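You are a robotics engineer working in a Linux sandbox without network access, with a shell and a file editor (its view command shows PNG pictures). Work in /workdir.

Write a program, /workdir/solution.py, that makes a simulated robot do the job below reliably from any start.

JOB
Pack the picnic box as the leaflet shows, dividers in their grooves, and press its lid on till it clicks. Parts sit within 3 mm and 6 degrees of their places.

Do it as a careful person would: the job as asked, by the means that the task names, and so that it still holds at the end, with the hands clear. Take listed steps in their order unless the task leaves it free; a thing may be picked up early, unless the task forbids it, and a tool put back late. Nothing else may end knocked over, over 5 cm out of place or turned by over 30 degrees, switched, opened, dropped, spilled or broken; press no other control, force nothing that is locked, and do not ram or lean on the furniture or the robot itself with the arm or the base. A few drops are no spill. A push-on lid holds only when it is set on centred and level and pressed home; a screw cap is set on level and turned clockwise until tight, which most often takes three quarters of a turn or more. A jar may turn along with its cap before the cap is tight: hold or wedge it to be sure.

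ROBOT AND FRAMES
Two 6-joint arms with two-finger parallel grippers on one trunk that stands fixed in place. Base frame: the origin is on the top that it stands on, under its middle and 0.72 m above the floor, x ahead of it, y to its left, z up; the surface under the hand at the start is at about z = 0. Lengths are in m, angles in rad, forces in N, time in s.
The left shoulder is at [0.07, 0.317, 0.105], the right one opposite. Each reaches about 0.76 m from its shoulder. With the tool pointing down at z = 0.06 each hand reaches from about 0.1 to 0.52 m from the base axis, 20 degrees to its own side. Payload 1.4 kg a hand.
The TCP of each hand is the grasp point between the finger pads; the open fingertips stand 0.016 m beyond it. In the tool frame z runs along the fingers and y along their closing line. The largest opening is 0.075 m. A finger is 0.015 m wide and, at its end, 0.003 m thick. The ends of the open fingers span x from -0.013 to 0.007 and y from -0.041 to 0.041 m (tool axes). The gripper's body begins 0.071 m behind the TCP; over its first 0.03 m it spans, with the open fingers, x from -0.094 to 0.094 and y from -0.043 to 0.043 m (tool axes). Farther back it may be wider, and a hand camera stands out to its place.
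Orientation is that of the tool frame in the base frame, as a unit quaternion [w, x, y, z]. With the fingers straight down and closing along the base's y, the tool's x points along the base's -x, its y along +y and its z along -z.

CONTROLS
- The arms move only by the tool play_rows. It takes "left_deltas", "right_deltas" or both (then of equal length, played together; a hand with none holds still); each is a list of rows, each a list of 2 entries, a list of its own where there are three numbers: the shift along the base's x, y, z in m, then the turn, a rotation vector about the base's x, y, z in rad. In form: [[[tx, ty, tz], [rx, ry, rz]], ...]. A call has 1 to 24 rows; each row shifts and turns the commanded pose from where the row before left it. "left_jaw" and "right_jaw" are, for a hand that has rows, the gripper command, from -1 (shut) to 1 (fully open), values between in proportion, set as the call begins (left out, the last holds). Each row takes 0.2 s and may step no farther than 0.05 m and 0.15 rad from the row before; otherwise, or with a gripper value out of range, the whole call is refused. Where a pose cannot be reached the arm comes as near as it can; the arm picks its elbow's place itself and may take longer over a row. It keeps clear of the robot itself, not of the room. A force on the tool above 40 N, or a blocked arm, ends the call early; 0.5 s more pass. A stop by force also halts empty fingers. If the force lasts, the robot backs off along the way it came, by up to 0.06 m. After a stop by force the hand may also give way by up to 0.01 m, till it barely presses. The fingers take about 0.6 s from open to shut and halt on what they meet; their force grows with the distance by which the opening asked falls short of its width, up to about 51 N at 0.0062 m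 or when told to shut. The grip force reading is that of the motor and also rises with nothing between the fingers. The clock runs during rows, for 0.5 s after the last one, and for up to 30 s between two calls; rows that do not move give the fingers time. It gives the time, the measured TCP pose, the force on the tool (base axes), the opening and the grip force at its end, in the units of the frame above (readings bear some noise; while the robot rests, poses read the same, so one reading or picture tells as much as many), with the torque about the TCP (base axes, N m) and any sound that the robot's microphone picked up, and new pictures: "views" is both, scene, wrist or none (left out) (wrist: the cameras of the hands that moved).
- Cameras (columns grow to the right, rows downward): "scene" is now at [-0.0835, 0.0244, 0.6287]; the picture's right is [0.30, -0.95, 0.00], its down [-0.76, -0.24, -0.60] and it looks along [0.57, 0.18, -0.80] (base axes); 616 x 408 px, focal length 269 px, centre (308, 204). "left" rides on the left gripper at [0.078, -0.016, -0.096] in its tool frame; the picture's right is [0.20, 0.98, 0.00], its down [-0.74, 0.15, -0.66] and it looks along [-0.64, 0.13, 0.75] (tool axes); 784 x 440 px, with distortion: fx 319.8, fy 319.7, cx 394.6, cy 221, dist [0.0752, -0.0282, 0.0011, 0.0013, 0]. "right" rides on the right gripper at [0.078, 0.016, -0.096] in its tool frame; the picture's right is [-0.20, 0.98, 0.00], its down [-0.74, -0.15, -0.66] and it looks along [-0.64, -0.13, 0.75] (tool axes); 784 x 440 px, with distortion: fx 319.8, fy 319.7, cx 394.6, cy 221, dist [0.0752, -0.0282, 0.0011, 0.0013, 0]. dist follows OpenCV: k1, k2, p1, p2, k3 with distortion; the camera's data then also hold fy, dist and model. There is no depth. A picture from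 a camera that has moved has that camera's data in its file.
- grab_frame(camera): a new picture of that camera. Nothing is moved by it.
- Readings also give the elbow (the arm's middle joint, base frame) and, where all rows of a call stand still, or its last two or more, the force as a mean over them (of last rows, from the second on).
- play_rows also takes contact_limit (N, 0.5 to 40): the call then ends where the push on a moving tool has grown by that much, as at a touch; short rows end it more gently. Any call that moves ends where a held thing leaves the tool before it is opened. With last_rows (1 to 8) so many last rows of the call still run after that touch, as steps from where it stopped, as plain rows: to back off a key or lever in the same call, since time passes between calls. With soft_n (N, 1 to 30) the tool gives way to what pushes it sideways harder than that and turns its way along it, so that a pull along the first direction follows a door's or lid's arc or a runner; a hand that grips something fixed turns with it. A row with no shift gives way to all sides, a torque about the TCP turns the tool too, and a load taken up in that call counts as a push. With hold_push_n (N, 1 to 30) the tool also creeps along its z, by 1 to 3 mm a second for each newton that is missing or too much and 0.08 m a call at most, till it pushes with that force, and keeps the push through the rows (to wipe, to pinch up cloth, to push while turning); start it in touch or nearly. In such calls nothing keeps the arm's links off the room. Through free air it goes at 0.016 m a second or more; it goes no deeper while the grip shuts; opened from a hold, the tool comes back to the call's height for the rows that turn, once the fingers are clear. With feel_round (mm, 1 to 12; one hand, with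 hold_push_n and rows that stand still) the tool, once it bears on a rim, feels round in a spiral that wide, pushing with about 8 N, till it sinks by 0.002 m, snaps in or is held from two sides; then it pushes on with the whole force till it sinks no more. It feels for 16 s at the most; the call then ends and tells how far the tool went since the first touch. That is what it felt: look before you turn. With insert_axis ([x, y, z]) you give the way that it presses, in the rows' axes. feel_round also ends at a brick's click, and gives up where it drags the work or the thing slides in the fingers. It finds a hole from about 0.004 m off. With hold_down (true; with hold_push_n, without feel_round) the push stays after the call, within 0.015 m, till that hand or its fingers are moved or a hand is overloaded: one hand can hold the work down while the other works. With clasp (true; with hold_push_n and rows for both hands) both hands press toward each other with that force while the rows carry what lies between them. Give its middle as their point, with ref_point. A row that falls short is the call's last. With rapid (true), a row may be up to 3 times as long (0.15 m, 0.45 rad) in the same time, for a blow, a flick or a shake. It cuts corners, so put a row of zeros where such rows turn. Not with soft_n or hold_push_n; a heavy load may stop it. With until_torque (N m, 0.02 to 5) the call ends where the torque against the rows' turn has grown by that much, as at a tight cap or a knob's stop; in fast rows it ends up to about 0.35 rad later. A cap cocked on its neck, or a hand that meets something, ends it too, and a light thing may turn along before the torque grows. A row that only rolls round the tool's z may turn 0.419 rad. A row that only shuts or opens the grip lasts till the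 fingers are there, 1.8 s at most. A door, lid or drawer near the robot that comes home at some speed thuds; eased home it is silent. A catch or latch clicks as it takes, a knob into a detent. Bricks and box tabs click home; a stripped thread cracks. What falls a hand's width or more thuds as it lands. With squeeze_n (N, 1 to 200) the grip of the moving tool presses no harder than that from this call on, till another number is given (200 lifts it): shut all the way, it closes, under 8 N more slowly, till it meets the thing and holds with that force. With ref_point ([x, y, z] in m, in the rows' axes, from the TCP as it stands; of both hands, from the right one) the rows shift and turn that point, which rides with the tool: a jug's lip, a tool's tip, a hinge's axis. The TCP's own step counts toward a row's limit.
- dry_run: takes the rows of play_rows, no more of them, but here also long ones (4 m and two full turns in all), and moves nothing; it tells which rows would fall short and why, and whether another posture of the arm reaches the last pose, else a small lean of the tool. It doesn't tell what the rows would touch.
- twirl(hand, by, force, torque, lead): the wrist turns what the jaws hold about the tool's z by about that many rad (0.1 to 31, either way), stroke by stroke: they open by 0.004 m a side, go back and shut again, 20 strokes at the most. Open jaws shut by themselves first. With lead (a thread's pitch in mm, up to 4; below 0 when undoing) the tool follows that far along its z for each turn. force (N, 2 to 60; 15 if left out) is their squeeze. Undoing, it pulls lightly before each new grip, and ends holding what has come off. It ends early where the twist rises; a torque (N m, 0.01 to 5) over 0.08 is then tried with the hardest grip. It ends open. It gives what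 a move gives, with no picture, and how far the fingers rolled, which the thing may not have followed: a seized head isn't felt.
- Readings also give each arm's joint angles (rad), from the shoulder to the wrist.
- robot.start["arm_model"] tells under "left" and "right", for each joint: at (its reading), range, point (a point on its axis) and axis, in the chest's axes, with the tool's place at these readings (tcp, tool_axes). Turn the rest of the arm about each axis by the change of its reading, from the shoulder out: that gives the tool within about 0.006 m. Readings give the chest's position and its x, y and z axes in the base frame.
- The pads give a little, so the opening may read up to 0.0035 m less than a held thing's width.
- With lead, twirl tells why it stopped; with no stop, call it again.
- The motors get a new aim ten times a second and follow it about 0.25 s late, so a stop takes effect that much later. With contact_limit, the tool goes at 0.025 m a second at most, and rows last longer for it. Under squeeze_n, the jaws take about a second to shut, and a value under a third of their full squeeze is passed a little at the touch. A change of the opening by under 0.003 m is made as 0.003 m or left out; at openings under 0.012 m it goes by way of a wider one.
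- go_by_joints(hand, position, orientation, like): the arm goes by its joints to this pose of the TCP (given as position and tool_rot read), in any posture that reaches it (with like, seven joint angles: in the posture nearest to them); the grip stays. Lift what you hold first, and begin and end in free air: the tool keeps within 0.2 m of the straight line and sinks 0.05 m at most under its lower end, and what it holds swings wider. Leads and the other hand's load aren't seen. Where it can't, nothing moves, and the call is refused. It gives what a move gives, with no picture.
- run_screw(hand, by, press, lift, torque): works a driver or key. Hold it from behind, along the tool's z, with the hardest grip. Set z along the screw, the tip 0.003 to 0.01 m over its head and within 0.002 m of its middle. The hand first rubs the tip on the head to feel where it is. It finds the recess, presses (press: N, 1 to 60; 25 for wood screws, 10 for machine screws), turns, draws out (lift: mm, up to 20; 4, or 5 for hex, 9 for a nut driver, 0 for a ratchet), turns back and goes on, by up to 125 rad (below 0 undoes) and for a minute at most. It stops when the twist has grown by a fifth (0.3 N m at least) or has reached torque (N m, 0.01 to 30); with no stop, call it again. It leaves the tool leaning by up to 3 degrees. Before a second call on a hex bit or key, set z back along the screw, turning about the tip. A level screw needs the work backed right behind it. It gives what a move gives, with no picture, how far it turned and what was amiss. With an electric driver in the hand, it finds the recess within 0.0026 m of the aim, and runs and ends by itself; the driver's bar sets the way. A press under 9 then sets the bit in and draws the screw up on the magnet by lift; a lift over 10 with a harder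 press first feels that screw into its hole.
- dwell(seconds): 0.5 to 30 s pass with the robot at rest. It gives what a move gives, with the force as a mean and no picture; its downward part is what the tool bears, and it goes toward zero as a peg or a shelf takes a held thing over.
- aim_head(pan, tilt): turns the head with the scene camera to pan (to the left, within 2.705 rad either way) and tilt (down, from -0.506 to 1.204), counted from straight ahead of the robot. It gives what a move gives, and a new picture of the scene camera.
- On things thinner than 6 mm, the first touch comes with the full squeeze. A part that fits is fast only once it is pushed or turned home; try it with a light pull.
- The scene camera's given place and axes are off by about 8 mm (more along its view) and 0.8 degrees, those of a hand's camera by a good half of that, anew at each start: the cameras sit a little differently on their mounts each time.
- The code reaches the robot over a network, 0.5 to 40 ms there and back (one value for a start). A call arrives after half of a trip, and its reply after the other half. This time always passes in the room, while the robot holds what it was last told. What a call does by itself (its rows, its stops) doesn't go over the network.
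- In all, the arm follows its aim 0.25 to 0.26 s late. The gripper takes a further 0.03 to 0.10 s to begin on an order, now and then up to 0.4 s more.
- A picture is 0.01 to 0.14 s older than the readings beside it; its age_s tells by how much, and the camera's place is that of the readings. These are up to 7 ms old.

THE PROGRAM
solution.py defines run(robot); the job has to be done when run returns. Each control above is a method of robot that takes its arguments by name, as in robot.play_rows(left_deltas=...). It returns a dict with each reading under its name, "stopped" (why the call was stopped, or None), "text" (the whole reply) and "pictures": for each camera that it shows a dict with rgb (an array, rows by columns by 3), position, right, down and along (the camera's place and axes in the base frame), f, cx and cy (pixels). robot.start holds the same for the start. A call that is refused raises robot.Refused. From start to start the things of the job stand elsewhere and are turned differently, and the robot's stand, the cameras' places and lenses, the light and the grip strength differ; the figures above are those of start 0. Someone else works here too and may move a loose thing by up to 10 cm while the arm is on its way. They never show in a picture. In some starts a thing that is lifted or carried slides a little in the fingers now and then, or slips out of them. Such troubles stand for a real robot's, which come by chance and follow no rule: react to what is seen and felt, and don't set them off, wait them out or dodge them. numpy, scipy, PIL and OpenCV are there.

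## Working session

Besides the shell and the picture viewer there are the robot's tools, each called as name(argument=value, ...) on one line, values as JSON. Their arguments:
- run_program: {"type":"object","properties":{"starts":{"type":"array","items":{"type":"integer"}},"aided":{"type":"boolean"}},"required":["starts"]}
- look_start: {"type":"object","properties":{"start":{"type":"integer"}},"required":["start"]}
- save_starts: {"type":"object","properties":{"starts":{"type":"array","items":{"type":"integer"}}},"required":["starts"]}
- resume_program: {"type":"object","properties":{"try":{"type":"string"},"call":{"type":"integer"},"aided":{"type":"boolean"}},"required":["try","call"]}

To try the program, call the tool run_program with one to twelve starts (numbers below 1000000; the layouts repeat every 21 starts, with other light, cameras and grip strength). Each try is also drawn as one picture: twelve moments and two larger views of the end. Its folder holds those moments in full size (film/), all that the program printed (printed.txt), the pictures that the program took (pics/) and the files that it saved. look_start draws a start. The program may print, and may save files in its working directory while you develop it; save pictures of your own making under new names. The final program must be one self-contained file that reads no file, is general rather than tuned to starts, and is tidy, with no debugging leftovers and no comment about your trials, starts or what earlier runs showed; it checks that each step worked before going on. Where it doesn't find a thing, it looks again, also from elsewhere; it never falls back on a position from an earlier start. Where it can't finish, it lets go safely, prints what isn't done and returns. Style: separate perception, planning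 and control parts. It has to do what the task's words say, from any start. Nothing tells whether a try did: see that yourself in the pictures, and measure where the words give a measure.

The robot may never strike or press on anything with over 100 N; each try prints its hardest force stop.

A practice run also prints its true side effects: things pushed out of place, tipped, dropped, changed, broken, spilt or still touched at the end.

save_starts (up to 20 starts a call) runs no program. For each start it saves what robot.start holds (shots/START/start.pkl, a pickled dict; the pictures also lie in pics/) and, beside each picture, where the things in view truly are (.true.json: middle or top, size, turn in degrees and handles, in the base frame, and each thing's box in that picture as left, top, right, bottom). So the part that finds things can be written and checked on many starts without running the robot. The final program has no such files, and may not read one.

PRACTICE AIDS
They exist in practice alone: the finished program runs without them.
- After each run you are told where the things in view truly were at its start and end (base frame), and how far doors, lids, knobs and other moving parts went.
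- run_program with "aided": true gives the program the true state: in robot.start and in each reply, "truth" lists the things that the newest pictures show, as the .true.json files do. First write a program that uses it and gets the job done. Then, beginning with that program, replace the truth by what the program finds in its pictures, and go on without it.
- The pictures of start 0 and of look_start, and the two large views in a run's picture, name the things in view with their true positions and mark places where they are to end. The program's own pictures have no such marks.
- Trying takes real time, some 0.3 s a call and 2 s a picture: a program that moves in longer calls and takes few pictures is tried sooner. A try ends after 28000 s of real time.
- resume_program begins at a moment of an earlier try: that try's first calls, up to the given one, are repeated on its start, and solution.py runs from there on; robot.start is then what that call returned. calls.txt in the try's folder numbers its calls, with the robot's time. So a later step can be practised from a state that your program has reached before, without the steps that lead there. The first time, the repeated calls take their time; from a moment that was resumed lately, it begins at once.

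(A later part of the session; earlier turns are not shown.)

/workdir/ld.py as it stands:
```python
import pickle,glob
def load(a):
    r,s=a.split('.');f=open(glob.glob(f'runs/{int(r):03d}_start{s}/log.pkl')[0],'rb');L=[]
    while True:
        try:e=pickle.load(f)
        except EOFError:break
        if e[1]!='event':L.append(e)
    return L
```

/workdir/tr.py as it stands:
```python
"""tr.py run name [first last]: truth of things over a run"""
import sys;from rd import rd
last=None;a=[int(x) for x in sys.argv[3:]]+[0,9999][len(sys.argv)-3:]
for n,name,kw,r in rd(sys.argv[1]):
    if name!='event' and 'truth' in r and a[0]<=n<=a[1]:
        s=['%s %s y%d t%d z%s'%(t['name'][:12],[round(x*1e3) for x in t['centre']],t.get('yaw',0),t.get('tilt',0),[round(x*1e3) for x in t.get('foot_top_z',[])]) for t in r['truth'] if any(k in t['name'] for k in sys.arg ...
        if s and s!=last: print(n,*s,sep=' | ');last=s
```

run_program(starts=[5,8,7,12,1,14], aided=true)

```text
start 5: the program ran to its end; ended at 418 s after 375 calls; force stops 0; side effects: picnic roll2 broken; picnic roll3 is still touched; picture: runs/020_start5/film.png
truly, at the start (base frame, m): seaweed rice roll middle [0.221, 0.355, 0.021], turned 28.0 degrees; long divider middle [0.445, -0.325, 0.026], turned -90.0 degrees; short divider middle [0.405, -0.325, 0.026], turned -90.0 degrees; sauce bottle middle [0.498, -0.394, 0.026], turned -116.0 degrees; seaweed rice roll middle [0.184, 0.224, 0.018], turned 80.0 degrees; seaweed rice roll middle [0.255, 0.21, 0.021], turned -90.0 degrees; seaweed rice roll middle [0.141, 0.006, 0.015], turned -156.0 degrees; fluted cup middle [0.092, 0.073, 0.011], turned 175.0 degrees; rice cake middle [0.214, -0.232, 0.022], turned -10.0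 degrees; fluted cup middle [0.105, -0.114, 0.011], turned -135.0 degrees; rice cake middle [0.219, -0.304, 0.022], turned -40.0 degrees; omelette slice middle [0.331, -0.309, 0.021], turned 21.0 degrees; omelette slice middle [0.315, -0.445, 0.018], turned 162.0 degrees; snap lid middle [0.385, 0.24, 0.031], turned -90.0 degrees; picnic box middle [0.36, -0.102, 0.019], turned -90.0 degrees; picnic lunch kit board middle [0.35, -0.03, 0.009], turned -90.0 degrees
truly, at the end (base frame, m): long divider middle [0.379, -0.104, 0.027], turned 90.0 degrees; short divider middle [0.335, -0.12, 0.027], turned 0.0 degrees; sauce bottle middle [0.498, -0.394, 0.026], turned -116.0 degrees; seaweed rice roll middle [0.187, 0.223, 0.018], turned 74.0 degrees; seaweed rice roll middle [0.244, 0.358, 0.143], turned -18.0 degrees; seaweed rice roll middle [0.141, 0.006, 0.015], turned -156.0 degrees; fluted cup middle [0.092, 0.073, 0.011], turned 175.0 degrees; rice cake middle [0.214, -0.232, 0.022], turned -10.0 degrees; fluted cup middle [0.105, -0.114, 0.011], turned -135.0 degrees; rice cake middle [0.219, -0.304, 0.022], turned -40.0 degrees; omelette slice middle [0.331, -0.309, 0.021], turned 21.0 degrees; omelette slice middle [0.315, -0.446, 0.018], turned 163.0 degrees; snap lid middle [0.385, 0.24, 0.031], turned -90.0 degrees; teal class t-shirt middle [0.303, 0.534, 0.032], its own corners (two of the hem, then the upper outer ends) [[0.224, 0.53, 0.001], [0.296, 0.538, 0.001], [0.352, 0.436, 0.001], [0.248, 0.611, 0.001]], the middle of its top edge [0.387, 0.512, 0.005], 21% lying open; picnic box middle [0.36, -0.104, 0.019], turned -90.0 degrees; picnic lunch kit board middle [0.35, -0.03, 0.009], turned -90.0 degrees
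Setback with the roll: stopped in row 2 (left hand): the held thing left the tool; the commanded pose is now the measured one
Setback with the roll: stopped in row 2 (left hand): the held thing left the tool; the commanded pose is now the measured one
Setback with the roll: the roll is not where it was
Setback with the roll: stopped in row 2 (left hand): the held thing left the tool; the commanded pose is now the measured one
Setback with the roll: stopped in row 2 (left hand): the held thing left the tool; the commanded pose is now the measured one
Setback with the roll: stopped in row 2 (left hand): the held thing left the tool; the commanded pose is now the measured one
Setback with the roll: stopped in row 2 (left hand): the held thing left the tool; the commanded pose is now the measured one
Setback with the roll: stopped in row 2 (left hand): the held thing left the tool; the commanded pose is now the measured one
Setback with the roll: stopped in row 2 (left hand): the held thing left the tool; the commanded pose is now the measured one
Setback with the roll: stopped in row 2 (left hand): the held thing left the tool; the commanded pose is now the measured one
Setback with the roll: stopped in row 2 (left hand): the held thing left the tool; the commanded pose is now the measured one
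Setback with the roll: no grip reaches it
Setback with the roll: the roll is not to be found
Setback with the roll: stopped in row 2 (left hand): the held thing left the tool; the commanded pose is now the measured one
Setback with the roll: stopped in row 2 (left hand): the held thing left the tool; the commanded pose is now the measured one
Setback with the roll: stopped in row 2 (left hand): the held thing left the tool; the commanded pose is now the measured one
Setback with the roll: stopped in row 2 (left hand): the held thing left the tool; the commanded pose is now the measured one
Not done: roll, roll, roll, roll, blue cup, red cup, pink cake, green cake, omelette, omelette, bottle, lid

start 8: the program ran to its end; ended at 579 s after 512 calls; force stops 0; side effects: picnic roll1 broken; picnic roll3 broken; picnic roll4 broken; picnic roll1 is still touched; picture: runs/020_start8/film.png
truly, at the start (base frame, m): seaweed rice roll middle [0.644, 0.65, 0.021], turned 40.0 degrees; long divider middle [0.297, 0.021, 0.026], turned -135.0 degrees; short divider middle [0.269, 0.049, 0.026], turned -135.0 degrees; sauce bottle middle [0.176, 0.052, 0.026], turned 93.0 degrees; seaweed rice roll middle [0.604, 0.694, 0.018], turned -53.0 degrees; seaweed rice roll middle [0.436, 0.649, 0.015], turned 46.0 degrees; seaweed rice roll middle [0.426, 0.442, 0.021], turned 161.0 degrees; fluted cup middle [0.341, 0.409, 0.017], turned -72.0 degrees; fluted cup middle [0.253, 0.308, 0.017], turned 43.0 degrees; rice cake middle [0.086, 0.097, 0.022], turned -142.0 degrees; omelette slice middle [0.36, 0.023, 0.021], turned 52.0 degrees; omelette slice middle [0.31, -0.054, 0.019], turned -68.0 degrees; snap lid middle [0.721, 0.489, 0.031],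 turned 42.0 degrees; flags drawer middle [0.437, -0.414, 0.042], slid to 0.0 (shut 0.0, open 0.22); candles drawer middle [0.437, -0.414, -0.098], slid to 0.0 (shut 0.0, open 0.22); picnic lunch kit board middle [0.438, 0.297, 0.009], turned -135.0 degrees
truly, at the end (base frame, m): seaweed rice roll middle [0.247, 0.36, 0.141], turned -91.0 degrees; long divider middle [0.405, 0.223, 0.027], turned -135.0 degrees; short divider middle [0.363, 0.243, 0.027], turned 135.0 degrees; sauce bottle middle [0.176, 0.052, 0.026], turned 93.0 degrees; seaweed rice roll middle [0.436, 0.648, 0.015], turned 55.0 degrees; seaweed rice roll middle [0.429, 0.439, 0.021], turned 151.0 degrees; fluted cup middle [0.341, 0.409, 0.017], turned -72.0 degrees; fluted cup middle [0.253, 0.308, 0.017], turned 43.0 degrees; rice cake middle [0.086, 0.097, 0.022], turned -142.0 degrees; omelette slice middle [0.36, 0.023, 0.021], turned 52.0 degrees; omelette slice middle [0.311, -0.054, 0.019], turned -67.0 degrees; flags drawer middle [0.437, -0.414, 0.042], slid to 0.0 (shut 0.0, open 0.22); picnic box middle [0.392, 0.237, 0.019], turned -135.0 degrees; picnic lunch kit board middle [0.438, 0.297, 0.009], turned -135.0 degrees; candles drawer middle [0.437, -0.414, -0.098], slid to 0.0 (shut 0.0, open 0.22); moulds drawer middle [0.437, -0.414, -0.238], slid to 0.0 (shut 0.0, open 0.22)
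truly, parts that move: flags drawer slides from 0 (shut) to 220 (open) mm: 0 at the start, 0 to 0 on the way, 0 at the end; candles drawer slides from 0 (shut) to 220 (open) mm: 0 at the start, 0 to 0 on the way, 0 at the end; moulds drawer slides from 0 (shut) to 220 (open) mm: 0 at the start, 0 to 0 on the way, 0 at the end
 one
Setback with the roll: stopped in row 2 (left hand): the held thing left the tool; the commanded pose is now the measured one
Setback with the roll: stopped in row 2 (left hand): the held thing left the tool; the commanded pose is now the measured one
Setback with the roll: the roll is not where it was
Setback with the roll: stopped in row 2 (left hand): the held thing left the tool; the commanded pose is now the measured one
Setback with the roll: stopped in row 2 (left hand): the held thing left the tool; the commanded pose is now the measured one
Setback with the roll: stopped in row 2 (left hand): the held thing left the tool; the commanded pose is now the measured one
Setback with the roll: stopped in row 2 (left hand): the held thing left the tool; the commanded pose is now the measured one
Setback with the roll: the roll is not where it was
Setback with the roll: stopped in row 2 (left hand): the held thing left the tool; the commanded pose is now the measured one
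Setback with the roll: no grip reaches it
Setback with the roll: the roll is not to be found
Setback with the roll: the roll is not where it was
Setback with the roll: stopped in row 2 (left hand): the held thing left the tool; the commanded pose is now the measured one
Setback with the roll: the hand does not get where it should
Setback with the roll: stopped in row 2 (left hand): the held thing left the tool; the commanded pose is now the measured one
Setback with the roll: stopped in row 2 (left hand): the held thing left the tool; the commanded pose is now the measured one
Setback with the roll: the hand does not get where it should
Setback with the roll: stopped in row 2 (left hand): the held thing left the tool; the commanded pose is now the measured one
Setback with the roll: stopped in row 2 (left hand): the held thing left the tool; the commanded pose is now the measured one
Setback with the roll: stopped in row 2 (left hand): the held thing left the tool; the commanded pose is now the measured one
Setback with the roll: stopped in row 2 (left hand): the held thing left the tool; the commanded pose is now the measured one
Setback with the roll: stopped in row 2 (left hand): the held thing left the tool; the commanded pose is now the measured one
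Setback with the roll: stopped in row 2 (left hand): the held thing left the tool; the commanded pose is now the measured one
Not done: roll, roll, roll, roll, blue cup, red cup, pink cake, green cake, omelette, omelette, bottle, lid

start 7: the program ran to its end; ended at 605 s after 513 calls; force stops 0; side effects: picnic roll2 broken; picnic roll4 broken; picture: runs/020_start7/film.png
truly, at the start (base frame, m): seaweed rice roll middle [0.558, 0.562, 0.021], turned -145.0 degrees; long divider middle [0.297, 0.021, 0.026], turned -135.0 degrees; short divider middle [0.269, 0.049, 0.026], turned -135.0 degrees; sauce bottle middle [0.19, 0.052, 0.026], turned 36.0 degrees; seaweed rice roll middle [0.571, 0.706, 0.015], turned 57.0 degrees; seaweed rice roll middle [0.48, 0.596, 0.015], turned -46.0 degrees; seaweed rice roll middle [0.498, 0.464, 0.021], turned 176.0 degrees; fluted cup middle [0.368, 0.416, 0.017], turned -28.0 degrees; rice cake middle [0.298, 0.364, 0.022], turned -118.0 degrees; fluted cup middle [0.105, 0.15, 0.017], turned 77.0 degrees; rice cake middle [0.164, 0.375, 0.016], turned 145.0 degrees; omelette slice middle [0.249, 0.102, 0.021], turned 78.0 degrees; omelette slice middle [0.352, 0.011, 0.021], turned -116.0 degrees; snap lid middle [0.684, 0.481, 0.031], turned -33.0 degrees; flags drawer middle [0.437, -0.414, 0.042], slid to 0.0 (shut 0.0, open 0.22); candles drawer middle [0.437, -0.414, -0.098], slid to 0.0 (shut 0.0, open 0.22)
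truly, at the end (base frame, m): seaweed rice roll middle [0.437, 0.222, 0.025], turned 157.0 degrees; long divider middle [0.406, 0.223, 0.027], turned -135.0 degrees; short divider middle [0.364, 0.243, 0.027], turned 135.0 degrees; sauce bottle middle [0.189, 0.052, 0.026], turned 36.0 degrees; seaweed rice roll middle [0.313, 0.543, 0.015], turned 2.0 degrees; seaweed rice roll middle [0.467, 0.253, 0.025], turned -124.0 degrees; seaweed rice roll middle [0.527, 0.624, 0.015], turned -27.0 degrees; fluted cup middle [0.368, 0.416, 0.017], turned -28.0 degrees; rice cake middle [0.298, 0.364, 0.022], turned -118.0 degrees; fluted cup middle [0.105, 0.15, 0.017], turned 77.0 degrees; omelette slice middle [0.249, 0.102, 0.021], turned 78.0 degrees; omelette slice middle [0.352, 0.011, 0.021], turned -116.0 degrees; snap lid middle [0.684, 0.481, 0.031], turned -33.0 degrees; flags drawer middle [0.437, -0.414, 0.042], slid to 0.0 (shut 0.0, open 0.22); picnic box middle [0.393, 0.237, 0.019], turned -135.0 degrees; picnic lunch kit board middle [0.438, 0.297, 0.009], turned -135.0 degrees
truly, parts that move: flags drawer slides from 0 (shut) to 220 (open) mm: 0 at the start, 0 to 0 on the way, 0 at the end; candles drawer slides from 0 (shut) to 220 (open) mm: 0 at the start, 0 to 0 on the way, 0 at the end
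Setback with the roll: stopped in row 2 (left hand): the held thing left the tool; the commanded pose is now the measured one
Setback with the roll: the roll is not where it was
Setback with the roll: stopped in row 2 (left hand): the held thing left the tool; the commanded pose is now the measured one
Setback with the roll: stopped in row 2 (left hand): the held thing left the tool; the commanded pose is now the measured one
Setback with the roll: stopped in row 2 (left hand): the held thing left the tool; the commanded pose is now the measured one
Setback with the roll: stopped in row 1 (left hand): the held thing left the tool; the commanded pose is now the measured one
Setback with the roll: stopped in row 2 (left hand): the held thing left the tool; the commanded pose is now the measured one
Setback with the roll: stopped in row 2 (left hand): the held thing left the tool; the commanded pose is now the measured one
Setback with the roll: stopped in row 2 (left hand): the held thing left the tool; the commanded pose is now the measured one
Setback with the roll: the roll is not where it was
Setback with the roll: the roll is not where it was
Setback with the roll: stopped in row 2 (left hand): the held thing left the tool; the commanded pose is now the measured one
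Setback with the roll: it is not where it was put
Setback with the roll: the roll is not to be found
Setback with the roll: the roll is not where it was
Setback with the roll: the roll is not where it was
Setback with the roll: stopped in row 2 (left hand): the held thing left the tool; the commanded pose is now the measured one
Setback with the roll: the roll is not where it was
Setback with the roll: stopped in row 2 (left hand): the held thing left the tool; the commanded pose is now the measured one
Not done: roll, roll, blue cup, red cup, pink cake, green cake, omelette, omelette, bottle, lid

start 12: the program ran to its end; ended at 350 s after 325 calls; force stops 0; side effects: picnic roll3 is still touched; picture: runs/020_start12/film.png
truly, at the start (base frame, m): seaweed rice roll middle [0.644, 0.653, 0.021], turned -58.0 degrees; long divider middle [0.297, 0.021, 0.026], turned -135.0 degrees; short divider middle [0.269, 0.049, 0.026], turned -135.0 degrees; sauce bottle middle [0.354, 0.004, 0.026], turned 154.0 degrees; seaweed rice roll middle [0.501, 0.726, 0.015], turned 125.0 degrees; seaweed rice roll middle [0.499, 0.567, 0.021], turned 49.0 degrees; seaweed rice roll middle [0.448, 0.449, 0.021], turned -116.0 degrees; fluted cup middle [0.346, 0.565, 0.011], turned -143.0 degrees; rice cake middle [0.136, 0.204, 0.022], turned -133.0 degrees; fluted cup middle [0.235, 0.321, 0.015], turned -43.0 degrees; rice cake middle [0.256, 0.45, 0.016], turned -76.0 degrees; omelette slice middle [0.247, 0.156, 0.021], turned -135.0 degrees; omelette slice middle [0.23, 0.101, 0.021], turned 144.0 degrees; snap lid middle [0.712, 0.465, 0.031], turned 131.0 degrees; flags drawer middle [0.437, -0.414, 0.042], slid to 0.0 (shut 0.0, open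 0.22); candles drawer middle [0.437, -0.414, -0.098], slid to 0.0 (shut 0.0, open 0.22)
truly, at the end (base frame, m): seaweed rice roll middle [0.644, 0.653, 0.021], turned -58.0 degrees; long divider middle [0.406, 0.225, 0.027], turned -135.0 degrees; short divider middle [0.364, 0.244, 0.027], turned -45.0 degrees; sauce bottle middle [0.354, 0.004, 0.026], turned 154.0 degrees; seaweed rice roll middle [0.272, 0.35, 0.129], turned 143.0 degrees; seaweed rice roll middle [0.466, 0.253, 0.025], turned -167.0 degrees; fluted cup middle [0.346, 0.565, 0.011], turned -143.0 degrees; rice cake middle [0.136, 0.204, 0.022], turned -133.0 degrees; fluted cup middle [0.235, 0.321, 0.015], turned -43.0 degrees; rice cake middle [0.256, 0.45, 0.016], turned -76.0 degrees; omelette slice middle [0.247, 0.156, 0.021], turned -135.0 degrees; omelette slice middle [0.23, 0.101, 0.021], turned 144.0 degrees; snap lid middle [0.712, 0.465, 0.031], turned 131.0 degrees; picnic box middle [0.393, 0.238, 0.019], turned -135.0 degrees; flags drawer middle [0.437, -0.414, 0.042], slid to 0.0 (shut 0.0, open 0.22); picnic lunch kit board middle [0.438, 0.297, 0.009], turned -135.0 degrees
truly, parts that move: flags drawer slides from 0 (shut) to 220 (open) mm: 0 at the start, 0 to 0 on the way, 0 at the end; candles drawer slides from 0 (shut) to 220 (open) mm: 0 at the start, 0 to 0 on the way, 0 at the end
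Setback with the roll: stopped in row 2 (left hand): the held thing left the tool; the commanded pose is now the measured one
Setback with the roll: stopped in row 2 (left hand): the held thing left the tool; the commanded pose is now the measured one
Setback with the roll: stopped in row 2 (left hand): the held thing left the tool; the commanded pose is now the measured one
Setback with the roll: stopped in row 2 (left hand): the held thing left the tool; the commanded pose is now the measured one
Setback with the roll: stopped in row 2 (left hand): the held thing left the tool; the commanded pose is now the measured one
Setback with the roll: stopped in row 2 (left hand): the held thing left the tool; the commanded pose is now the measured one
Setback with the roll: stopped in row 2 (left hand): the held thing left the tool; the commanded pose is now the measured one
Setback with the roll: stopped in row 2 (left hand): the held thing left the tool; the commanded pose is now the measured one
Setback with the roll: stopped in row 2 (left hand): the held thing left the tool; the commanded pose is now the measured one
Setback with the roll: stopped in row 2 (left hand): the held thing left the tool; the commanded pose is now the measured one
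Setback with the roll: stopped in row 2 (left hand): the held thing left the tool; the commanded pose is now the measured one
Setback with the roll: stopped in row 2 (left hand): the held thing left the tool; the commanded pose is now the measured one
Setback with the roll: stopped in row 2 (left hand): the held thing left the tool; the commanded pose is now the measured one
Setback with the roll: stopped in row 2 (left hand): the held thing left the tool; the commanded pose is now the measured one
Not done: roll, roll, roll, blue cup, red cup, pink cake, green cake, omelette, omelette, bottle, lid

start 1: the program ran to its end; ended at 420 s after 347 calls; force stops 0; side effects: picnic roll4 broken; picture: runs/020_start1/film.png
truly, at the start (base frame, m): seaweed rice roll middle [0.61, 0.596, 0.021], turned 89.0 degrees; long divider middle [0.297, 0.021, 0.026], turned -135.0 degrees; short divider middle [0.269, 0.049, 0.026], turned -135.0 degrees; sauce bottle middle [0.256, 0.08, 0.026], turned -147.0 degrees; seaweed rice roll middle [0.544, 0.695, 0.015], turned 108.0 degrees; seaweed rice roll middle [0.21, 0.397, 0.015], turned -78.0 degrees; seaweed rice roll middle [0.372, 0.492, 0.015], turned 126.0 degrees; fluted cup middle [0.402, 0.414, 0.017], turned -162.0 degrees; fluted cup middle [0.194, 0.203, 0.017], turned -78.0 degrees; rice cake middle [0.038, 0.128, 0.016], turned 38.0 degrees; omelette slice middle [0.179, 0.01, 0.021], turned -56.0 degrees; omelette slice middle [0.114, 0.019, 0.015], turned 149.0 degrees; snap lid middle [0.654, 0.463, 0.031], turned -135.0 degrees; flags drawer middle [0.437, -0.414, 0.042], slid to 0.0 (shut 0.0, open 0.22); candles drawer middle [0.437, -0.414, -0.098], slid to 0.0 (shut 0.0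, open 0.22); cake plate middle [0.556, -0.433, 0.176], turned -45.0 degrees
truly, at the end (base frame, m): seaweed rice roll middle [0.61, 0.596, 0.021], turned 89.0 degrees; long divider middle [0.399, 0.214, 0.027], turned 45.0 degrees; short divider middle [0.358, 0.234, 0.027], turned 135.0 degrees; sauce bottle middle [0.256, 0.08, 0.026], turned -147.0 degrees; seaweed rice roll middle [0.544, 0.695, 0.015], turned 108.0 degrees; seaweed rice roll middle [0.21, 0.397, 0.015], turned -78.0 degrees; seaweed rice roll middle [0.375, 0.493, 0.015], turned 129.0 degrees; fluted cup middle [0.346, 0.366, 0.017], turned -165.0 degrees; fluted cup middle [0.194, 0.203, 0.017], turned -78.0 degrees; rice cake middle [0.038, 0.128, 0.016], turned 38.0 degrees; omelette slice middle [0.179, 0.01, 0.021], turned -56.0 degrees; omelette slice middle [0.114, 0.019, 0.015], turned 149.0 degrees; snap lid middle [0.654, 0.463, 0.031], turned -135.0 degrees; flags drawer middle [0.437, -0.414, 0.042], slid to 0.0 (shut 0.0, open 0.22); picnic box middle [0.386, 0.228, 0.019], turned -135.0 degrees; picnic lunch kit board middle [0.438, 0.297, 0.009], turned -135.0 degrees
truly, parts that move: flags drawer slides from 0 (shut) to 220 (open) mm: 0 at the start, 0 to 0 on the way, 0 at the end; candles drawer slides from 0 (shut) to 220 (open) mm: 0 at the start, 0 to 0 on the way, 0 at the end
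Setback with the long divider: it has not found its first groove
Setback with the roll: the roll is not to be found
Setback with the roll: stopped in row 2 (left hand): the held thing left the tool; the commanded pose is now the measured one
Setback with the roll: stopped in row 2 (left hand): the held thing left the tool; the commanded pose is now the measured one
Setback with the roll: stopped in row 2 (left hand): the held thing left the tool; the commanded pose is now the measured one
Setback with the roll: stopped in row 2 (left hand): the held thing left the tool; the commanded pose is now the measured one
Setback with the roll: stopped in row 2 (left hand): the held thing left the tool; the commanded pose is now the measured one
Setback with the roll: stopped in row 2 (left hand): the held thing left the tool; the commanded pose is now the measured one
Setback with the roll: stopped in row 3 (left hand): the held thing left the tool; the commanded pose is now the measured one
Setback with the roll: stopped in row 2 (left hand): the held thing left the tool; the commanded pose is now the measured one
Setback with the roll: stopped in row 2 (left hand): the held thing left the tool; the commanded pose is now the measured one
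Setback with the roll: stopped in row 2 (left hand): the held thing left the tool; the commanded pose is now the measured one
Setback with the roll: stopped in row 2 (left hand): the held thing left the tool; the commanded pose is now the measured one
Setback with the roll: stopped in row 2 (left hand): the held thing left the tool; the commanded pose is now the measured one
Not done: roll, roll, roll, roll, blue cup, red cup, pink cake, green cake, omelette, omelette, bottle, lid

start 14: the program ran to its end; ended at 504 s after 451 calls; force stops 0; side effects: picnic roll2 broken; picnic roll4 broken; picture: runs/020_start14/film.png
truly, at the start (base frame, m): long divider middle [0.297, 0.021, 0.026], turned -135.0 degrees; short divider middle [0.269, 0.049, 0.026], turned -135.0 degrees; sauce bottle middle [0.163, 0.071, 0.026], turned -135.0 degrees; seaweed rice roll middle [0.639, 0.64, 0.021], turned -82.0 degrees; seaweed rice roll middle [0.541, 0.534, 0.021], turned -135.0 degrees; seaweed rice roll middle [0.395, 0.447, 0.021], turned -108.0 degrees; fluted cup middle [0.324, 0.386, 0.017], turned 139.0 degrees; rice cake middle [0.188, 0.286, 0.016], turned -16.0 degrees; fluted cup middle [0.261, 0.346, 0.015], turned -66.0 degrees; rice cake middle [0.105, 0.151, 0.022], turned -165.0 degrees; omelette slice middle [0.162, -0.001, 0.019], turned 73.0 degrees; omelette slice middle [0.238, 0.116, 0.021], turned 90.0 degrees; snap lid middle [0.654, 0.463, 0.031], turned -135.0 degrees; flags drawer middle [0.437, -0.414, 0.042], slid to 0.0 (shut 0.0, open 0.22); candles drawer middle [0.437, -0.414, -0.098], slid to 0.0 (shut 0.0, open 0.22); picnic lunch kit board middle [0.438, 0.297, 0.009], turned -135.0 degrees
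truly, at the end (base frame, m): seaweed rice roll middle [0.466, 0.253, 0.025], turned 30.0 degrees; long divider middle [0.405, 0.224, 0.027], turned -135.0 degrees; short divider middle [0.364, 0.244, 0.027], turned 135.0 degrees; sauce bottle middle [0.163, 0.071, 0.026], turned -135.0 degrees; seaweed rice roll middle [0.298, 0.536, 0.015], turned -111.0 degrees; seaweed rice roll middle [0.437, 0.296, 0.028], turned 44.0 degrees; seaweed rice roll middle [0.397, 0.445, 0.021], turned -111.0 degrees; fluted cup middle [0.324, 0.386, 0.017], turned 139.0 degrees; rice cake middle [0.188, 0.286, 0.016], turned -16.0 degrees; fluted cup middle [0.261, 0.346, 0.015], turned -66.0 degrees; rice cake middle [0.105, 0.151, 0.022], turned -165.0 degrees; omelette slice middle [0.162, -0.001, 0.019], turned 72.0 degrees; omelette slice middle [0.238, 0.116, 0.021], turned 90.0 degrees; snap lid middle [0.654, 0.463, 0.031], turned -135.0 degrees; flags drawer middle [0.437, -0.414, 0.042], slid to 0.0 (shut 0.0, open 0.22); picnic box middle [0.392, 0.238, 0.019], turned -135.0 degrees
truly, parts that move: flags drawer slides from 0 (shut) to 220 (open) mm: 0 at the start, 0 to 0 on the way, 0 at the end; candles drawer slides from 0 (shut) to 220 (open) mm: 0 at the start, 0 to 0 on the way, 0 at the end
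ow 2 (left hand): the held thing left the tool; the commanded pose is now the measured one
Setback with the roll: stopped in row 2 (left hand): the held thing left the tool; the commanded pose is now the measured one
Setback with the roll: stopped in row 2 (left hand): the held thing left the tool; the commanded pose is now the measured one
Setback with the roll: stopped in row 2 (left hand): the held thing left the tool; the commanded pose is now the measured one
Setback with the roll: stopped in row 2 (left hand): the held thing left the tool; the commanded pose is now the measured one
Setback with the roll: stopped in row 2 (left hand): the held thing left the tool; the commanded pose is now the measured one
Setback with the roll: stopped in row 2 (left hand): the held thing left the tool; the commanded pose is now the measured one
Setback with the roll: the roll is not where it was
Setback with the roll: stopped in row 2 (left hand): the held thing left the tool; the commanded pose is now the measured one
Setback with the roll: the roll is not where it was
Setback with the roll: stopped in row 2 (left hand): the held thing left the tool; the commanded pose is now the measured one
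Setback with the roll: stopped in row 2 (left hand): the held thing left the tool; the commanded pose is now the measured one
Setback with the roll: stopped in row 2 (left hand): the held thing left the tool; the commanded pose is now the measured one
Setback with the roll: stopped in row 2 (left hand): the held thing left the tool; the commanded pose is now the measured one
Setback with the roll: stopped in row 2 (left hand): the held thing left the tool; the commanded pose is now the measured one
Setback with the roll: stopped in row 2 (left hand): the held thing left the tool; the commanded pose is now the measured one
Setback with the roll: stopped in row 2 (left hand): the held thing left the tool; the commanded pose is now the measured one
Setback with the roll: the hand does not get where it should
Setback with the roll: stopped in row 2 (left hand): the held thing left the tool; the commanded pose is now the measured one
Setback with the roll: stopped in row 2 (left hand): the held thing left the tool; the commanded pose is now the measured one
Setback with the roll: stopped in row 2 (left hand): the held thing left the tool; the commanded pose is now the measured one
Not done: roll, roll, roll, blue cup, red cup, pink cake, green cake, omelette, omelette, bottle, lid
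```

```bash
cd /workdir; python3 lg.py 20 | cut -c1-420; cat > jw.py <<'E'
"""jw.py run first last: jaw commands and readings"""
import sys;from ld import *
a=[int(x) for x in sys.argv[2:]]
for n,nm,kw,q in load(sys.argv[1]):
    if a[0]<=n<=a[1] and nm=='play_rows':
        h='left' if 'left_deltas' in kw else 'right';j=kw.get(h+'_jaw')
        print(n,h[0],len(kw[h+'_deltas']),'ask %.1f'%((j+1)*37.5) if j is not None else '',kw.get('squeeze_n',''),'w %.1f F %.1f'%(q[h+'_grip_width']*1e3,q[h+'_gripper_force']),'z %.0f'%(q[h+'_position'][2]*1e3),(q['stopped'] or '')[:50],q['clock'])
E
python3 jw.py 20.12 100 175
```

```text
## 1 | 0 box  | 6 LD l10° h3. h2.8 h2.5 !it has not found its first gro | 48 LD h2.7 h2.5 h2. =0.20 | 92 SD l10° h-0.9 =0.45 | 143 roll !the roll is not to be found | 216 roll l10° !stopped in row 2 (left hand): +++++ | 286 roll !stopped in row 3 (left hand):  | 287 roll l10° !stopped in row 2 (left hand): ++++
## 12 | 0 box  | 6 LD l0° h0.7 =0.77[0.6 2.2 -0. -0.2 -0. 0.1] | 64 SD l0° h-0.2 =0.33 | 109 roll l11° l10° !stopped in row 2 (left hand):  | 127 roll l10° !stopped in row 2 (left hand):  | 138 roll l10° =0.42 | 165 roll l15° !stopped in row 2 (left hand): ++ | 205 roll l16° !stopped in row 2 (left hand): ++ | 243 roll l15° !stopped in row 2 (left hand): +++++
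## 14 | 0 box  | 6 LD l0° h1.3 =0.30 | 52 SD l0° h-1.5 =0.27 | 101 roll l30° =0.27 | 145 roll l1° !stopped in row 2 (left hand):  | 155 roll l0° !stopped in row 2 (left hand): +++++ | 223 roll l0° !the roll is not where it was | 227 roll l15° !stopped in row 2 (left hand):  | 239 roll l1° !the roll is not where it was | 277 roll l54°> !stopped in row 2 (left hand):  | 290 roll l53°> !stopped in row 2 (left hand): +++
## 5 | 0 box  | 6 LD r10° h0.4 =0.41 | 53 SD r10° h0.1 =0.10 | 101 roll l18° !stopped in row 2 (left hand): + | 129 roll l18° !the roll is not where it was | 133 roll l20° !stopped in row 2 (left hand): +++++++ | 228 roll !no grip reaches it | 276 roll !the roll is not to be found | 322 roll l21° !stopped in row 2 (left hand):  | 332 roll l20° !stopped in row 2 (left hand): ++
## 7 | 0 box  | 6 LD l0° h1.5 =0.41 | 52 SD l0° h-0.3 =0.26 | 99 roll l10° !stopped in row 2 (left hand):  | 116 roll l10° !the roll is not where it was | 120 roll l20° =0.49 | 148 roll l30° !stopped in row 2 (left hand): + | 174 roll l30° =0.35 | 207 roll l47°> !stopped in row 2 (left hand):  | 221 roll l47°> !stopped in row 1 (left hand):  | 234 roll =aside | 244 roll l1° !stopped in row 2 (left hand):  | 254 roll 
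## 8 | 0 box  | 6 LD l0° h1.2 =0.22 | 54 SD l0° h-0.6 =0.08 | 99 roll l10° !stopped in row 2 (left hand): +++++++ | 191 roll l10° !the roll is not where it was | 195 roll l20° !stopped in row 2 (left hand): +++ | 242 roll l20° !the roll is not where it was | 246 roll l53°> !stopped in row 2 (left hand):  | 261 roll !no grip reaches it | 262 roll !the roll is not to be found | 338 roll l10° !the roll is not where it w
100 l 16   w 2.3 F 33.5 z 54  133.5
102 l 6   w 2.3 F 33.3 z 41  136.0
104 l 5   w 2.3 F 33.6 z 41  137.8
105 l 2 ask 15.0  w 15.3 F 0.1 z 41  139.0
106 l 5   w 15.3 F 0.1 z 82  140.6
108 l 15 ask 75.0  w 75.1 F 0.0 z 112  144.2
111 l 8   w 75.1 F 0.1 z 111  146.7
114 l 2 ask 51.8  w 51.8 F 0.2 z 87  148.4
117 l 3 ask 51.8  w 52.0 F 0.0 z 85  150.4
120 l 7 ask 51.8  w 52.0 F 0.0 z 62  153.0
122 l 8   w 52.0 F 0.1 z 34  155.4
124 l 5   w 52.0 F 0.0 z 35  157.2
126 l 2 ask 36.4 200 w 36.0 F 0.0 z 35  158.8
127 l 2 ask 33.2 200 w 33.1 F 0.5 z 35 stopped in row 2 (left hand): the held thing left  159.8
128 l 6   w 33.1 F 1.8 z 86  161.5
130 l 3 ask 51.8  w 52.2 F 0.1 z 88  163.1
133 l 7 ask 51.8  w 52.2 F 0.0 z 61  165.9
135 l 7   w 52.2 F 0.1 z 37  168.1
137 l 2 ask 36.4 200 w 36.2 F 0.0 z 37  169.4
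138 l 2 ask 33.2 200 w 33.5 F 1.3 z 37 stopped in row 2 (left hand): the held thing left  170.6
139 l 6   w 33.5 F 1.0 z 86  172.4
141 l 2 ask 51.8  w 51.5 F 0.2 z 87  173.7
144 l 7 ask 51.8  w 51.5 F 0.1 z 64  176.3
146 l 8   w 51.5 F 0.0 z 34  178.6
148 l 2 ask 36.4 200 w 36.4 F 0.2 z 35  180.0
149 l 2 ask 33.2 200 w 33.5 F 0.9 z 35  180.9
150 l 2 ask 30.0 200 w 30.2 F 4.2 z 35  182.1
151 l 7   w 30.2 F 3.7 z 94  184.0
153 l 9   w 30.2 F 3.6 z 94  186.4
155 l 7   w 30.2 F 3.7 z 74  188.6
157 l 5   w 30.2 F 3.9 z 72  190.4
159 l 5   w 30.2 F 3.7 z 73  192.2
161 l 8   w 30.2 F 4.1 z 38  194.6
163 l 2 ask 42.5  w 42.1 F 0.0 z 38  195.8
164 l 6   w 42.1 F 0.0 z 86  197.6
167 l 11 ask 51.8  w 52.2 F 0.1 z 93  201.0
170 l 7 ask 51.8  w 52.2 F 0.0 z 65  203.6
172 l 6   w 52.2 F 0.1 z 47  205.6
174 l 5   w 52.2 F 0.0 z 49  207.4
```

```bash
cd /workdir && python3 - <<'E'
from ld import *
for s in (1,5,7,8,12,14):
    out=[]
    for n,nm,kw,q in load(f'20.{s}'):
        if nm=='play_rows' and kw.get('squeeze_n')==200:
            h='left' if 'left_deltas' in kw else 'right';a=(kw[h+'_jaw']+1)*37.5
            if a<36: out.append('%d:%.0f>%.1f/%.1f%s'%(n,a,q[h+'_grip_width']*1e3,q[h+'_gripper_force'],'!' if q['stopped'] else ''))
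        if 'heard' in q: out.append(f'{n}:'+q['heard'])
    print(s,' '.join(out))
E
```

```text
1 226:33>33.2/1.0! 237:33>33.5/1.1 238:30>30.0/3.1! 249:33>33.2/1.0! 260:33>33.5/0.5 261:30>30.0/4.0! 274:33>33.2/0.9! 285:33>33.5/0.7 286:30>30.2/4.3! 298:33>33.5/2.0 299:30>30.0/3.3! 310:33>33.2/0.8 311:30>30.0/3.8! 322:33>33.2/0.8! 333:33>33.5/0.9! 344:33>32.9/0.2!
5 117:33>33.1/0.9! 128:33>33.3/0.9 129:30>29.6/0.0! 143:33>32.2/1.8 144:30>30.2/4.1! 157:33>32.5/1.7! 168:33>31.9/1.9! 179:33>32.5/2.2! 194:33>31.9/2.3 195:30>29.9/4.1! 206:33>33.1/1.1! 217:33>32.5/1.6! 228:33>31.9/1.8! 324:thud 332:33>33.1/1.8! 343:33>33.3/1.4! 356:33>32.8/0.0! 371:33>33.3/0.7 372:30>29.0/3.0!
7 114:33>32.4/1.9 115:30>30.0/0.9 116:27>25.7/3.5! 130:33>33.1/1.1 131:30>28.9/5.5 158:33>33.1/1.2! 173:33>32.8/0.1 174:30>29.6/1.9! 191:33>33.5/0.3 192:30>28.5/3.8 221:33>32.4/1.3! 232:33>31.6/2.0 233:30>29.6/7.2 254:33>33.1/1.2! 265:33>32.0/1.4! 276:33>33.1/1.1 277:30>30.0/0.1 278:27>25.7/2.7! 307:33>33.1/0.9 308:30>28.9/5.1 341:33>33.1/1.3! 496:33>33.1/0.7! 510:33>31.6/1.6!
8 112:33>32.3/1.4! 123:33>32.0/1.9! 134:33>32.3/2.1 135:30>30.1/4.2! 146:33>32.6/1.7! 157:33>32.6/1.3! 168:33>30.7/3.7! 179:33>33.3/1.4! 190:33>33.6/0.7 191:30>30.1/0.0! 205:33>33.3/1.3 206:30>30.1/4.4! 217:33>33.3/1.3 218:30>30.1/3.6! 229:33>33.3/0.8 230:30>29.8/3.6! 241:33>33.0/1.2 242:30>29.8/0.1! 261:33>32.3/1.4! 353:33>33.3/0.2! 375:33>33.3/0.1 376:30>28.5/2.0! 391:33>33.6/0.0 392:30>29.1/2.1! 422:33>33.0/0.1 423:30>29.4/2.4! 438:33>33.6/0.0 439:30>29.8/1.8! 450:33>33.0/0.2 451:30>30.1/1.2! 462:33>33.0/0.1 463:30>30.4/0.6 464:27>26.2/6.0! 477:33>33.3/0.0 478:30>28.8/2.4 497:33>32.0/1.8! 508:33>33.0/0.6 509:30>29.8/3.3!
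12 127:33>33.1/0.5! 138:33>33.5/1.3! 149:33>33.5/0.9 150:30>30.2/4.2 177:33>33.5/1.1 178:30>30.1/4.0! 193:33>33.1/1.1! 204:33>33.5/1.0 205:30>30.1/3.6! 216:33>33.3/1.3! 231:33>33.5/0.7 232:30>30.1/3.6! 243:33>33.3/1.3! 254:33>33.5/0.5 255:30>30.1/3.8! 268:33>33.3/1.5! 283:33>33.5/1.5 284:30>30.1/4.0! 295:33>33.3/0.9! 306:33>33.5/0.9 307:30>30.1/4.0! 322:33>33.3/0.8!
14 133:33>33.3/1.0 134:30>28.5/7.1 155:33>32.4/1.7! 166:33>32.1/1.8! 177:33>32.1/1.7! 188:33>31.8/1.9! 199:33>33.0/0.8! 210:33>32.1/1.8! 221:33>33.3/1.6 222:30>30.3/0.1 223:27>25.5/4.6! 239:33>32.4/1.7! 290:33>32.4/1.2! 303:33>32.4/1.4! 314:33>31.8/2.2! 327:33>33.0/0.9! 344:33>31.8/1.7! 357:33>33.0/0.9! 374:33>32.4/1.9! 398:33>31.8/2.0! 415:33>31.5/2.4 436:33>32.4/1.5! 447:33>32.4/1.5 448:30>30.0/0.1!
```

```bash
cd /workdir && python3 tr.py 20.1 "roll" 216 300 | cut -c1-200 | head -30; python3 jw.py 20.1 216 262
```

```text
216 | seaweed rice [610, 596, 21] y89 t0 z[6, 36] | seaweed rice [544, 695, 15] y108 t0 z[0, 30] | seaweed rice [210, 397, 15] y-78 t0 z[0, 30] | seaweed rice [372, 492, 15] y126 t0 z[0, 30]
227 | seaweed rice [610, 596, 21] y89 t0 z[6, 36] | seaweed rice [544, 695, 15] y108 t0 z[0, 30] | seaweed rice [210, 397, 15] y-78 t0 z[0, 30] | seaweed rice [372, 492, 69] y126 t0 z[54, 84]
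229 | seaweed rice [610, 596, 21] y89 t0 z[6, 36] | seaweed rice [544, 695, 15] y108 t0 z[0, 30] | seaweed rice [210, 397, 15] y-78 t0 z[0, 30] | seaweed rice [372, 492, 15] y126 t0 z[0, 30]
238 | seaweed rice [610, 596, 21] y89 t0 z[6, 36] | seaweed rice [544, 695, 15] y108 t0 z[0, 30] | seaweed rice [210, 397, 15] y-78 t0 z[0, 30] | seaweed rice [372, 492, 15] y127 t0 z[0, 30]
239 | seaweed rice [610, 596, 21] y89 t0 z[6, 36] | seaweed rice [544, 695, 15] y108 t0 z[0, 30] | seaweed rice [210, 397, 15] y-78 t0 z[0, 30] | seaweed rice [372, 493, 70] y127 t0 z[55, 85]
241 | seaweed rice [610, 596, 21] y89 t0 z[6, 36] | seaweed rice [544, 695, 15] y108 t0 z[0, 30] | seaweed rice [210, 397, 15] y-78 t0 z[0, 30] | seaweed rice [372, 493, 15] y127 t0 z[0, 30]
248 | seaweed rice [610, 596, 21] y89 t0 z[6, 36] | seaweed rice [544, 695, 15] y108 t0 z[0, 30] | seaweed rice [210, 397, 15] y-78 t0 z[0, 30] | seaweed rice [372, 492, 15] y127 t0 z[0, 30]
249 | seaweed rice [610, 596, 21] y89 t0 z[6, 36] | seaweed rice [544, 695, 15] y108 t0 z[0, 30] | seaweed rice [210, 397, 15] y-78 t0 z[0, 30] | seaweed rice [373, 492, 15] y127 t0 z[0, 30]
250 | seaweed rice [610, 596, 21] y89 t0 z[6, 36] | seaweed rice [544, 695, 15] y108 t0 z[0, 30] | seaweed rice [210, 397, 15] y-78 t0 z[0, 30] | seaweed rice [372, 491, 72] y127 t0 z[57, 87]
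252 | seaweed rice [610, 596, 21] y89 t0 z[6, 36] | seaweed rice [544, 695, 15] y108 t0 z[0, 30] | seaweed rice [210, 397, 15] y-78 t0 z[0, 30] | seaweed rice [372, 491, 15] y127 t0 z[0, 30]
260 | seaweed rice [610, 596, 21] y89 t0 z[6, 36] | seaweed rice [544, 695, 15] y108 t0 z[0, 30] | seaweed rice [210, 397, 15] y-78 t0 z[0, 30] | seaweed rice [372, 492, 15] y127 t0 z[0, 30]
261 | seaweed rice [610, 596, 21] y89 t0 z[6, 36] | seaweed rice [544, 695, 15] y108 t0 z[0, 30] | seaweed rice [210, 397, 15] y-78 t0 z[0, 30] | seaweed rice [373, 492, 15] y127 t0 z[0, 30]
262 | seaweed rice [610, 596, 21] y89 t0 z[6, 36] | seaweed rice [544, 695, 15] y108 t0 z[0, 30] | seaweed rice [210, 397, 15] y-78 t0 z[0, 30] | seaweed rice [372, 492, 70] y127 t0 z[55, 85]
264 | seaweed rice [610, 596, 21] y89 t0 z[6, 36] | seaweed rice [544, 695, 15] y108 t0 z[0, 30] | seaweed rice [210, 397, 15] y-78 t0 z[0, 30] | seaweed rice [373, 492, 15] y127 t0 z[0, 30]
275 | seaweed rice [610, 596, 21] y89 t0 z[6, 36] | seaweed rice [544, 695, 15] y108 t0 z[0, 30] | seaweed rice [210, 397, 15] y-78 t0 z[0, 30] | seaweed rice [374, 492, 71] y127 t0 z[56, 86]
277 | seaweed rice [610, 596, 21] y89 t0 z[6, 36] | seaweed rice [544, 695, 15] y108 t0 z[0, 30] | seaweed rice [210, 397, 15] y-78 t0 z[0, 30] | seaweed rice [374, 492, 15] y127 t0 z[0, 30]
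285 | seaweed rice [610, 596, 21] y89 t0 z[6, 36] | seaweed rice [544, 695, 15] y108 t0 z[0, 30] | seaweed rice [210, 397, 15] y-78 t0 z[0, 30] | seaweed rice [374, 491, 15] y128 t0 z[0, 30]
287 | seaweed rice [610, 596, 21] y89 t0 z[6, 36] | seaweed rice [544, 695, 15] y108 t0 z[0, 30] | seaweed rice [210, 397, 15] y-78 t0 z[0, 30] | seaweed rice [375, 493, 39] y128 t0 z[23, 54]
288 | seaweed rice [610, 596, 21] y89 t0 z[6, 36] | seaweed rice [544, 695, 15] y108 t0 z[0, 30] | seaweed rice [210, 397, 15] y-78 t0 z[0, 30] | seaweed rice [375, 493, 71] y128 t0 z[56, 86]
289 | seaweed rice [610, 596, 21] y89 t0 z[6, 36] | seaweed rice [544, 695, 15] y108 t0 z[0, 30] | seaweed rice [210, 397, 15] y-78 t0 z[0, 30] | seaweed rice [375, 494, 72] y128 t0 z[57, 87]
290 | seaweed rice [610, 596, 21] y89 t0 z[6, 36] | seaweed rice [544, 695, 15] y108 t0 z[0, 30] | seaweed rice [210, 397, 15] y-78 t0 z[0, 30] | seaweed rice [375, 494, 15] y128 t0 z[0, 30]
298 | seaweed rice [610, 596, 21] y89 t0 z[6, 36] | seaweed rice [544, 695, 15] y108 t0 z[0, 30] | seaweed rice [210, 397, 15] y-78 t0 z[0, 30] | seaweed rice [375, 493, 15] y128 t0 z[0, 30]
300 | seaweed rice [610, 596, 21] y89 t0 z[6, 36] | seaweed rice [544, 695, 15] y108 t0 z[0, 30] | seaweed rice [210, 397, 15] y-78 t0 z[0, 30] | seaweed rice [376, 492, 73] y128 t0 z[58, 88]
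218 l 7 ask 51.8  w 51.0 F 0.1 z 80  292.5
221 l 8 ask 51.8  w 51.0 F 0.1 z 51  295.5
223 l 7   w 51.0 F 0.1 z 26  297.7
225 l 2 ask 36.4 200 w 35.9 F 0.0 z 26  299.4
226 l 2 ask 33.2 200 w 33.2 F 1.0 z 26 stopped in row 2 (left hand): the held thing left  300.4
227 l 7   w 33.2 F 0.7 z 80  302.4
229 l 2 ask 51.8  w 52.1 F 0.1 z 82  303.8
232 l 8 ask 51.8  w 52.1 F 0.1 z 51  306.4
234 l 7   w 52.1 F 0.1 z 27  308.6
236 l 2 ask 36.4 200 w 36.2 F 0.0 z 27  310.1
237 l 2 ask 33.2 200 w 33.5 F 1.1 z 27  311.0
238 l 2 ask 30.0 200 w 30.0 F 3.1 z 27 stopped in row 2 (left hand): the held thing left  312.1
239 l 7   w 30.0 F 3.6 z 82  314.0
241 l 2 ask 51.8  w 52.1 F 0.1 z 82  315.3
244 l 8 ask 51.8  w 52.1 F 0.1 z 52  318.2
246 l 7   w 52.1 F 0.0 z 26  320.4
248 l 2 ask 36.4 200 w 36.2 F 0.1 z 26  321.9
249 l 2 ask 33.2 200 w 33.2 F 1.0 z 26 stopped in row 2 (left hand): the held thing left  323.0
250 l 7   w 33.2 F 0.8 z 83  324.9
252 l 2 ask 51.8  w 52.4 F 0.1 z 82  326.3
255 l 8 ask 51.8  w 52.4 F 0.1 z 52  329.0
257 l 7   w 52.4 F 0.0 z 26  331.2
259 l 2 ask 36.4 200 w 36.2 F 0.1 z 25  332.6
260 l 2 ask 33.2 200 w 33.5 F 0.5 z 26  333.6
261 l 2 ask 30.0 200 w 30.0 F 4.0 z 26 stopped in row 2 (left hand): the held thing left  334.6
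262 l 7   w 30.0 F 3.9 z 81  336.6
```

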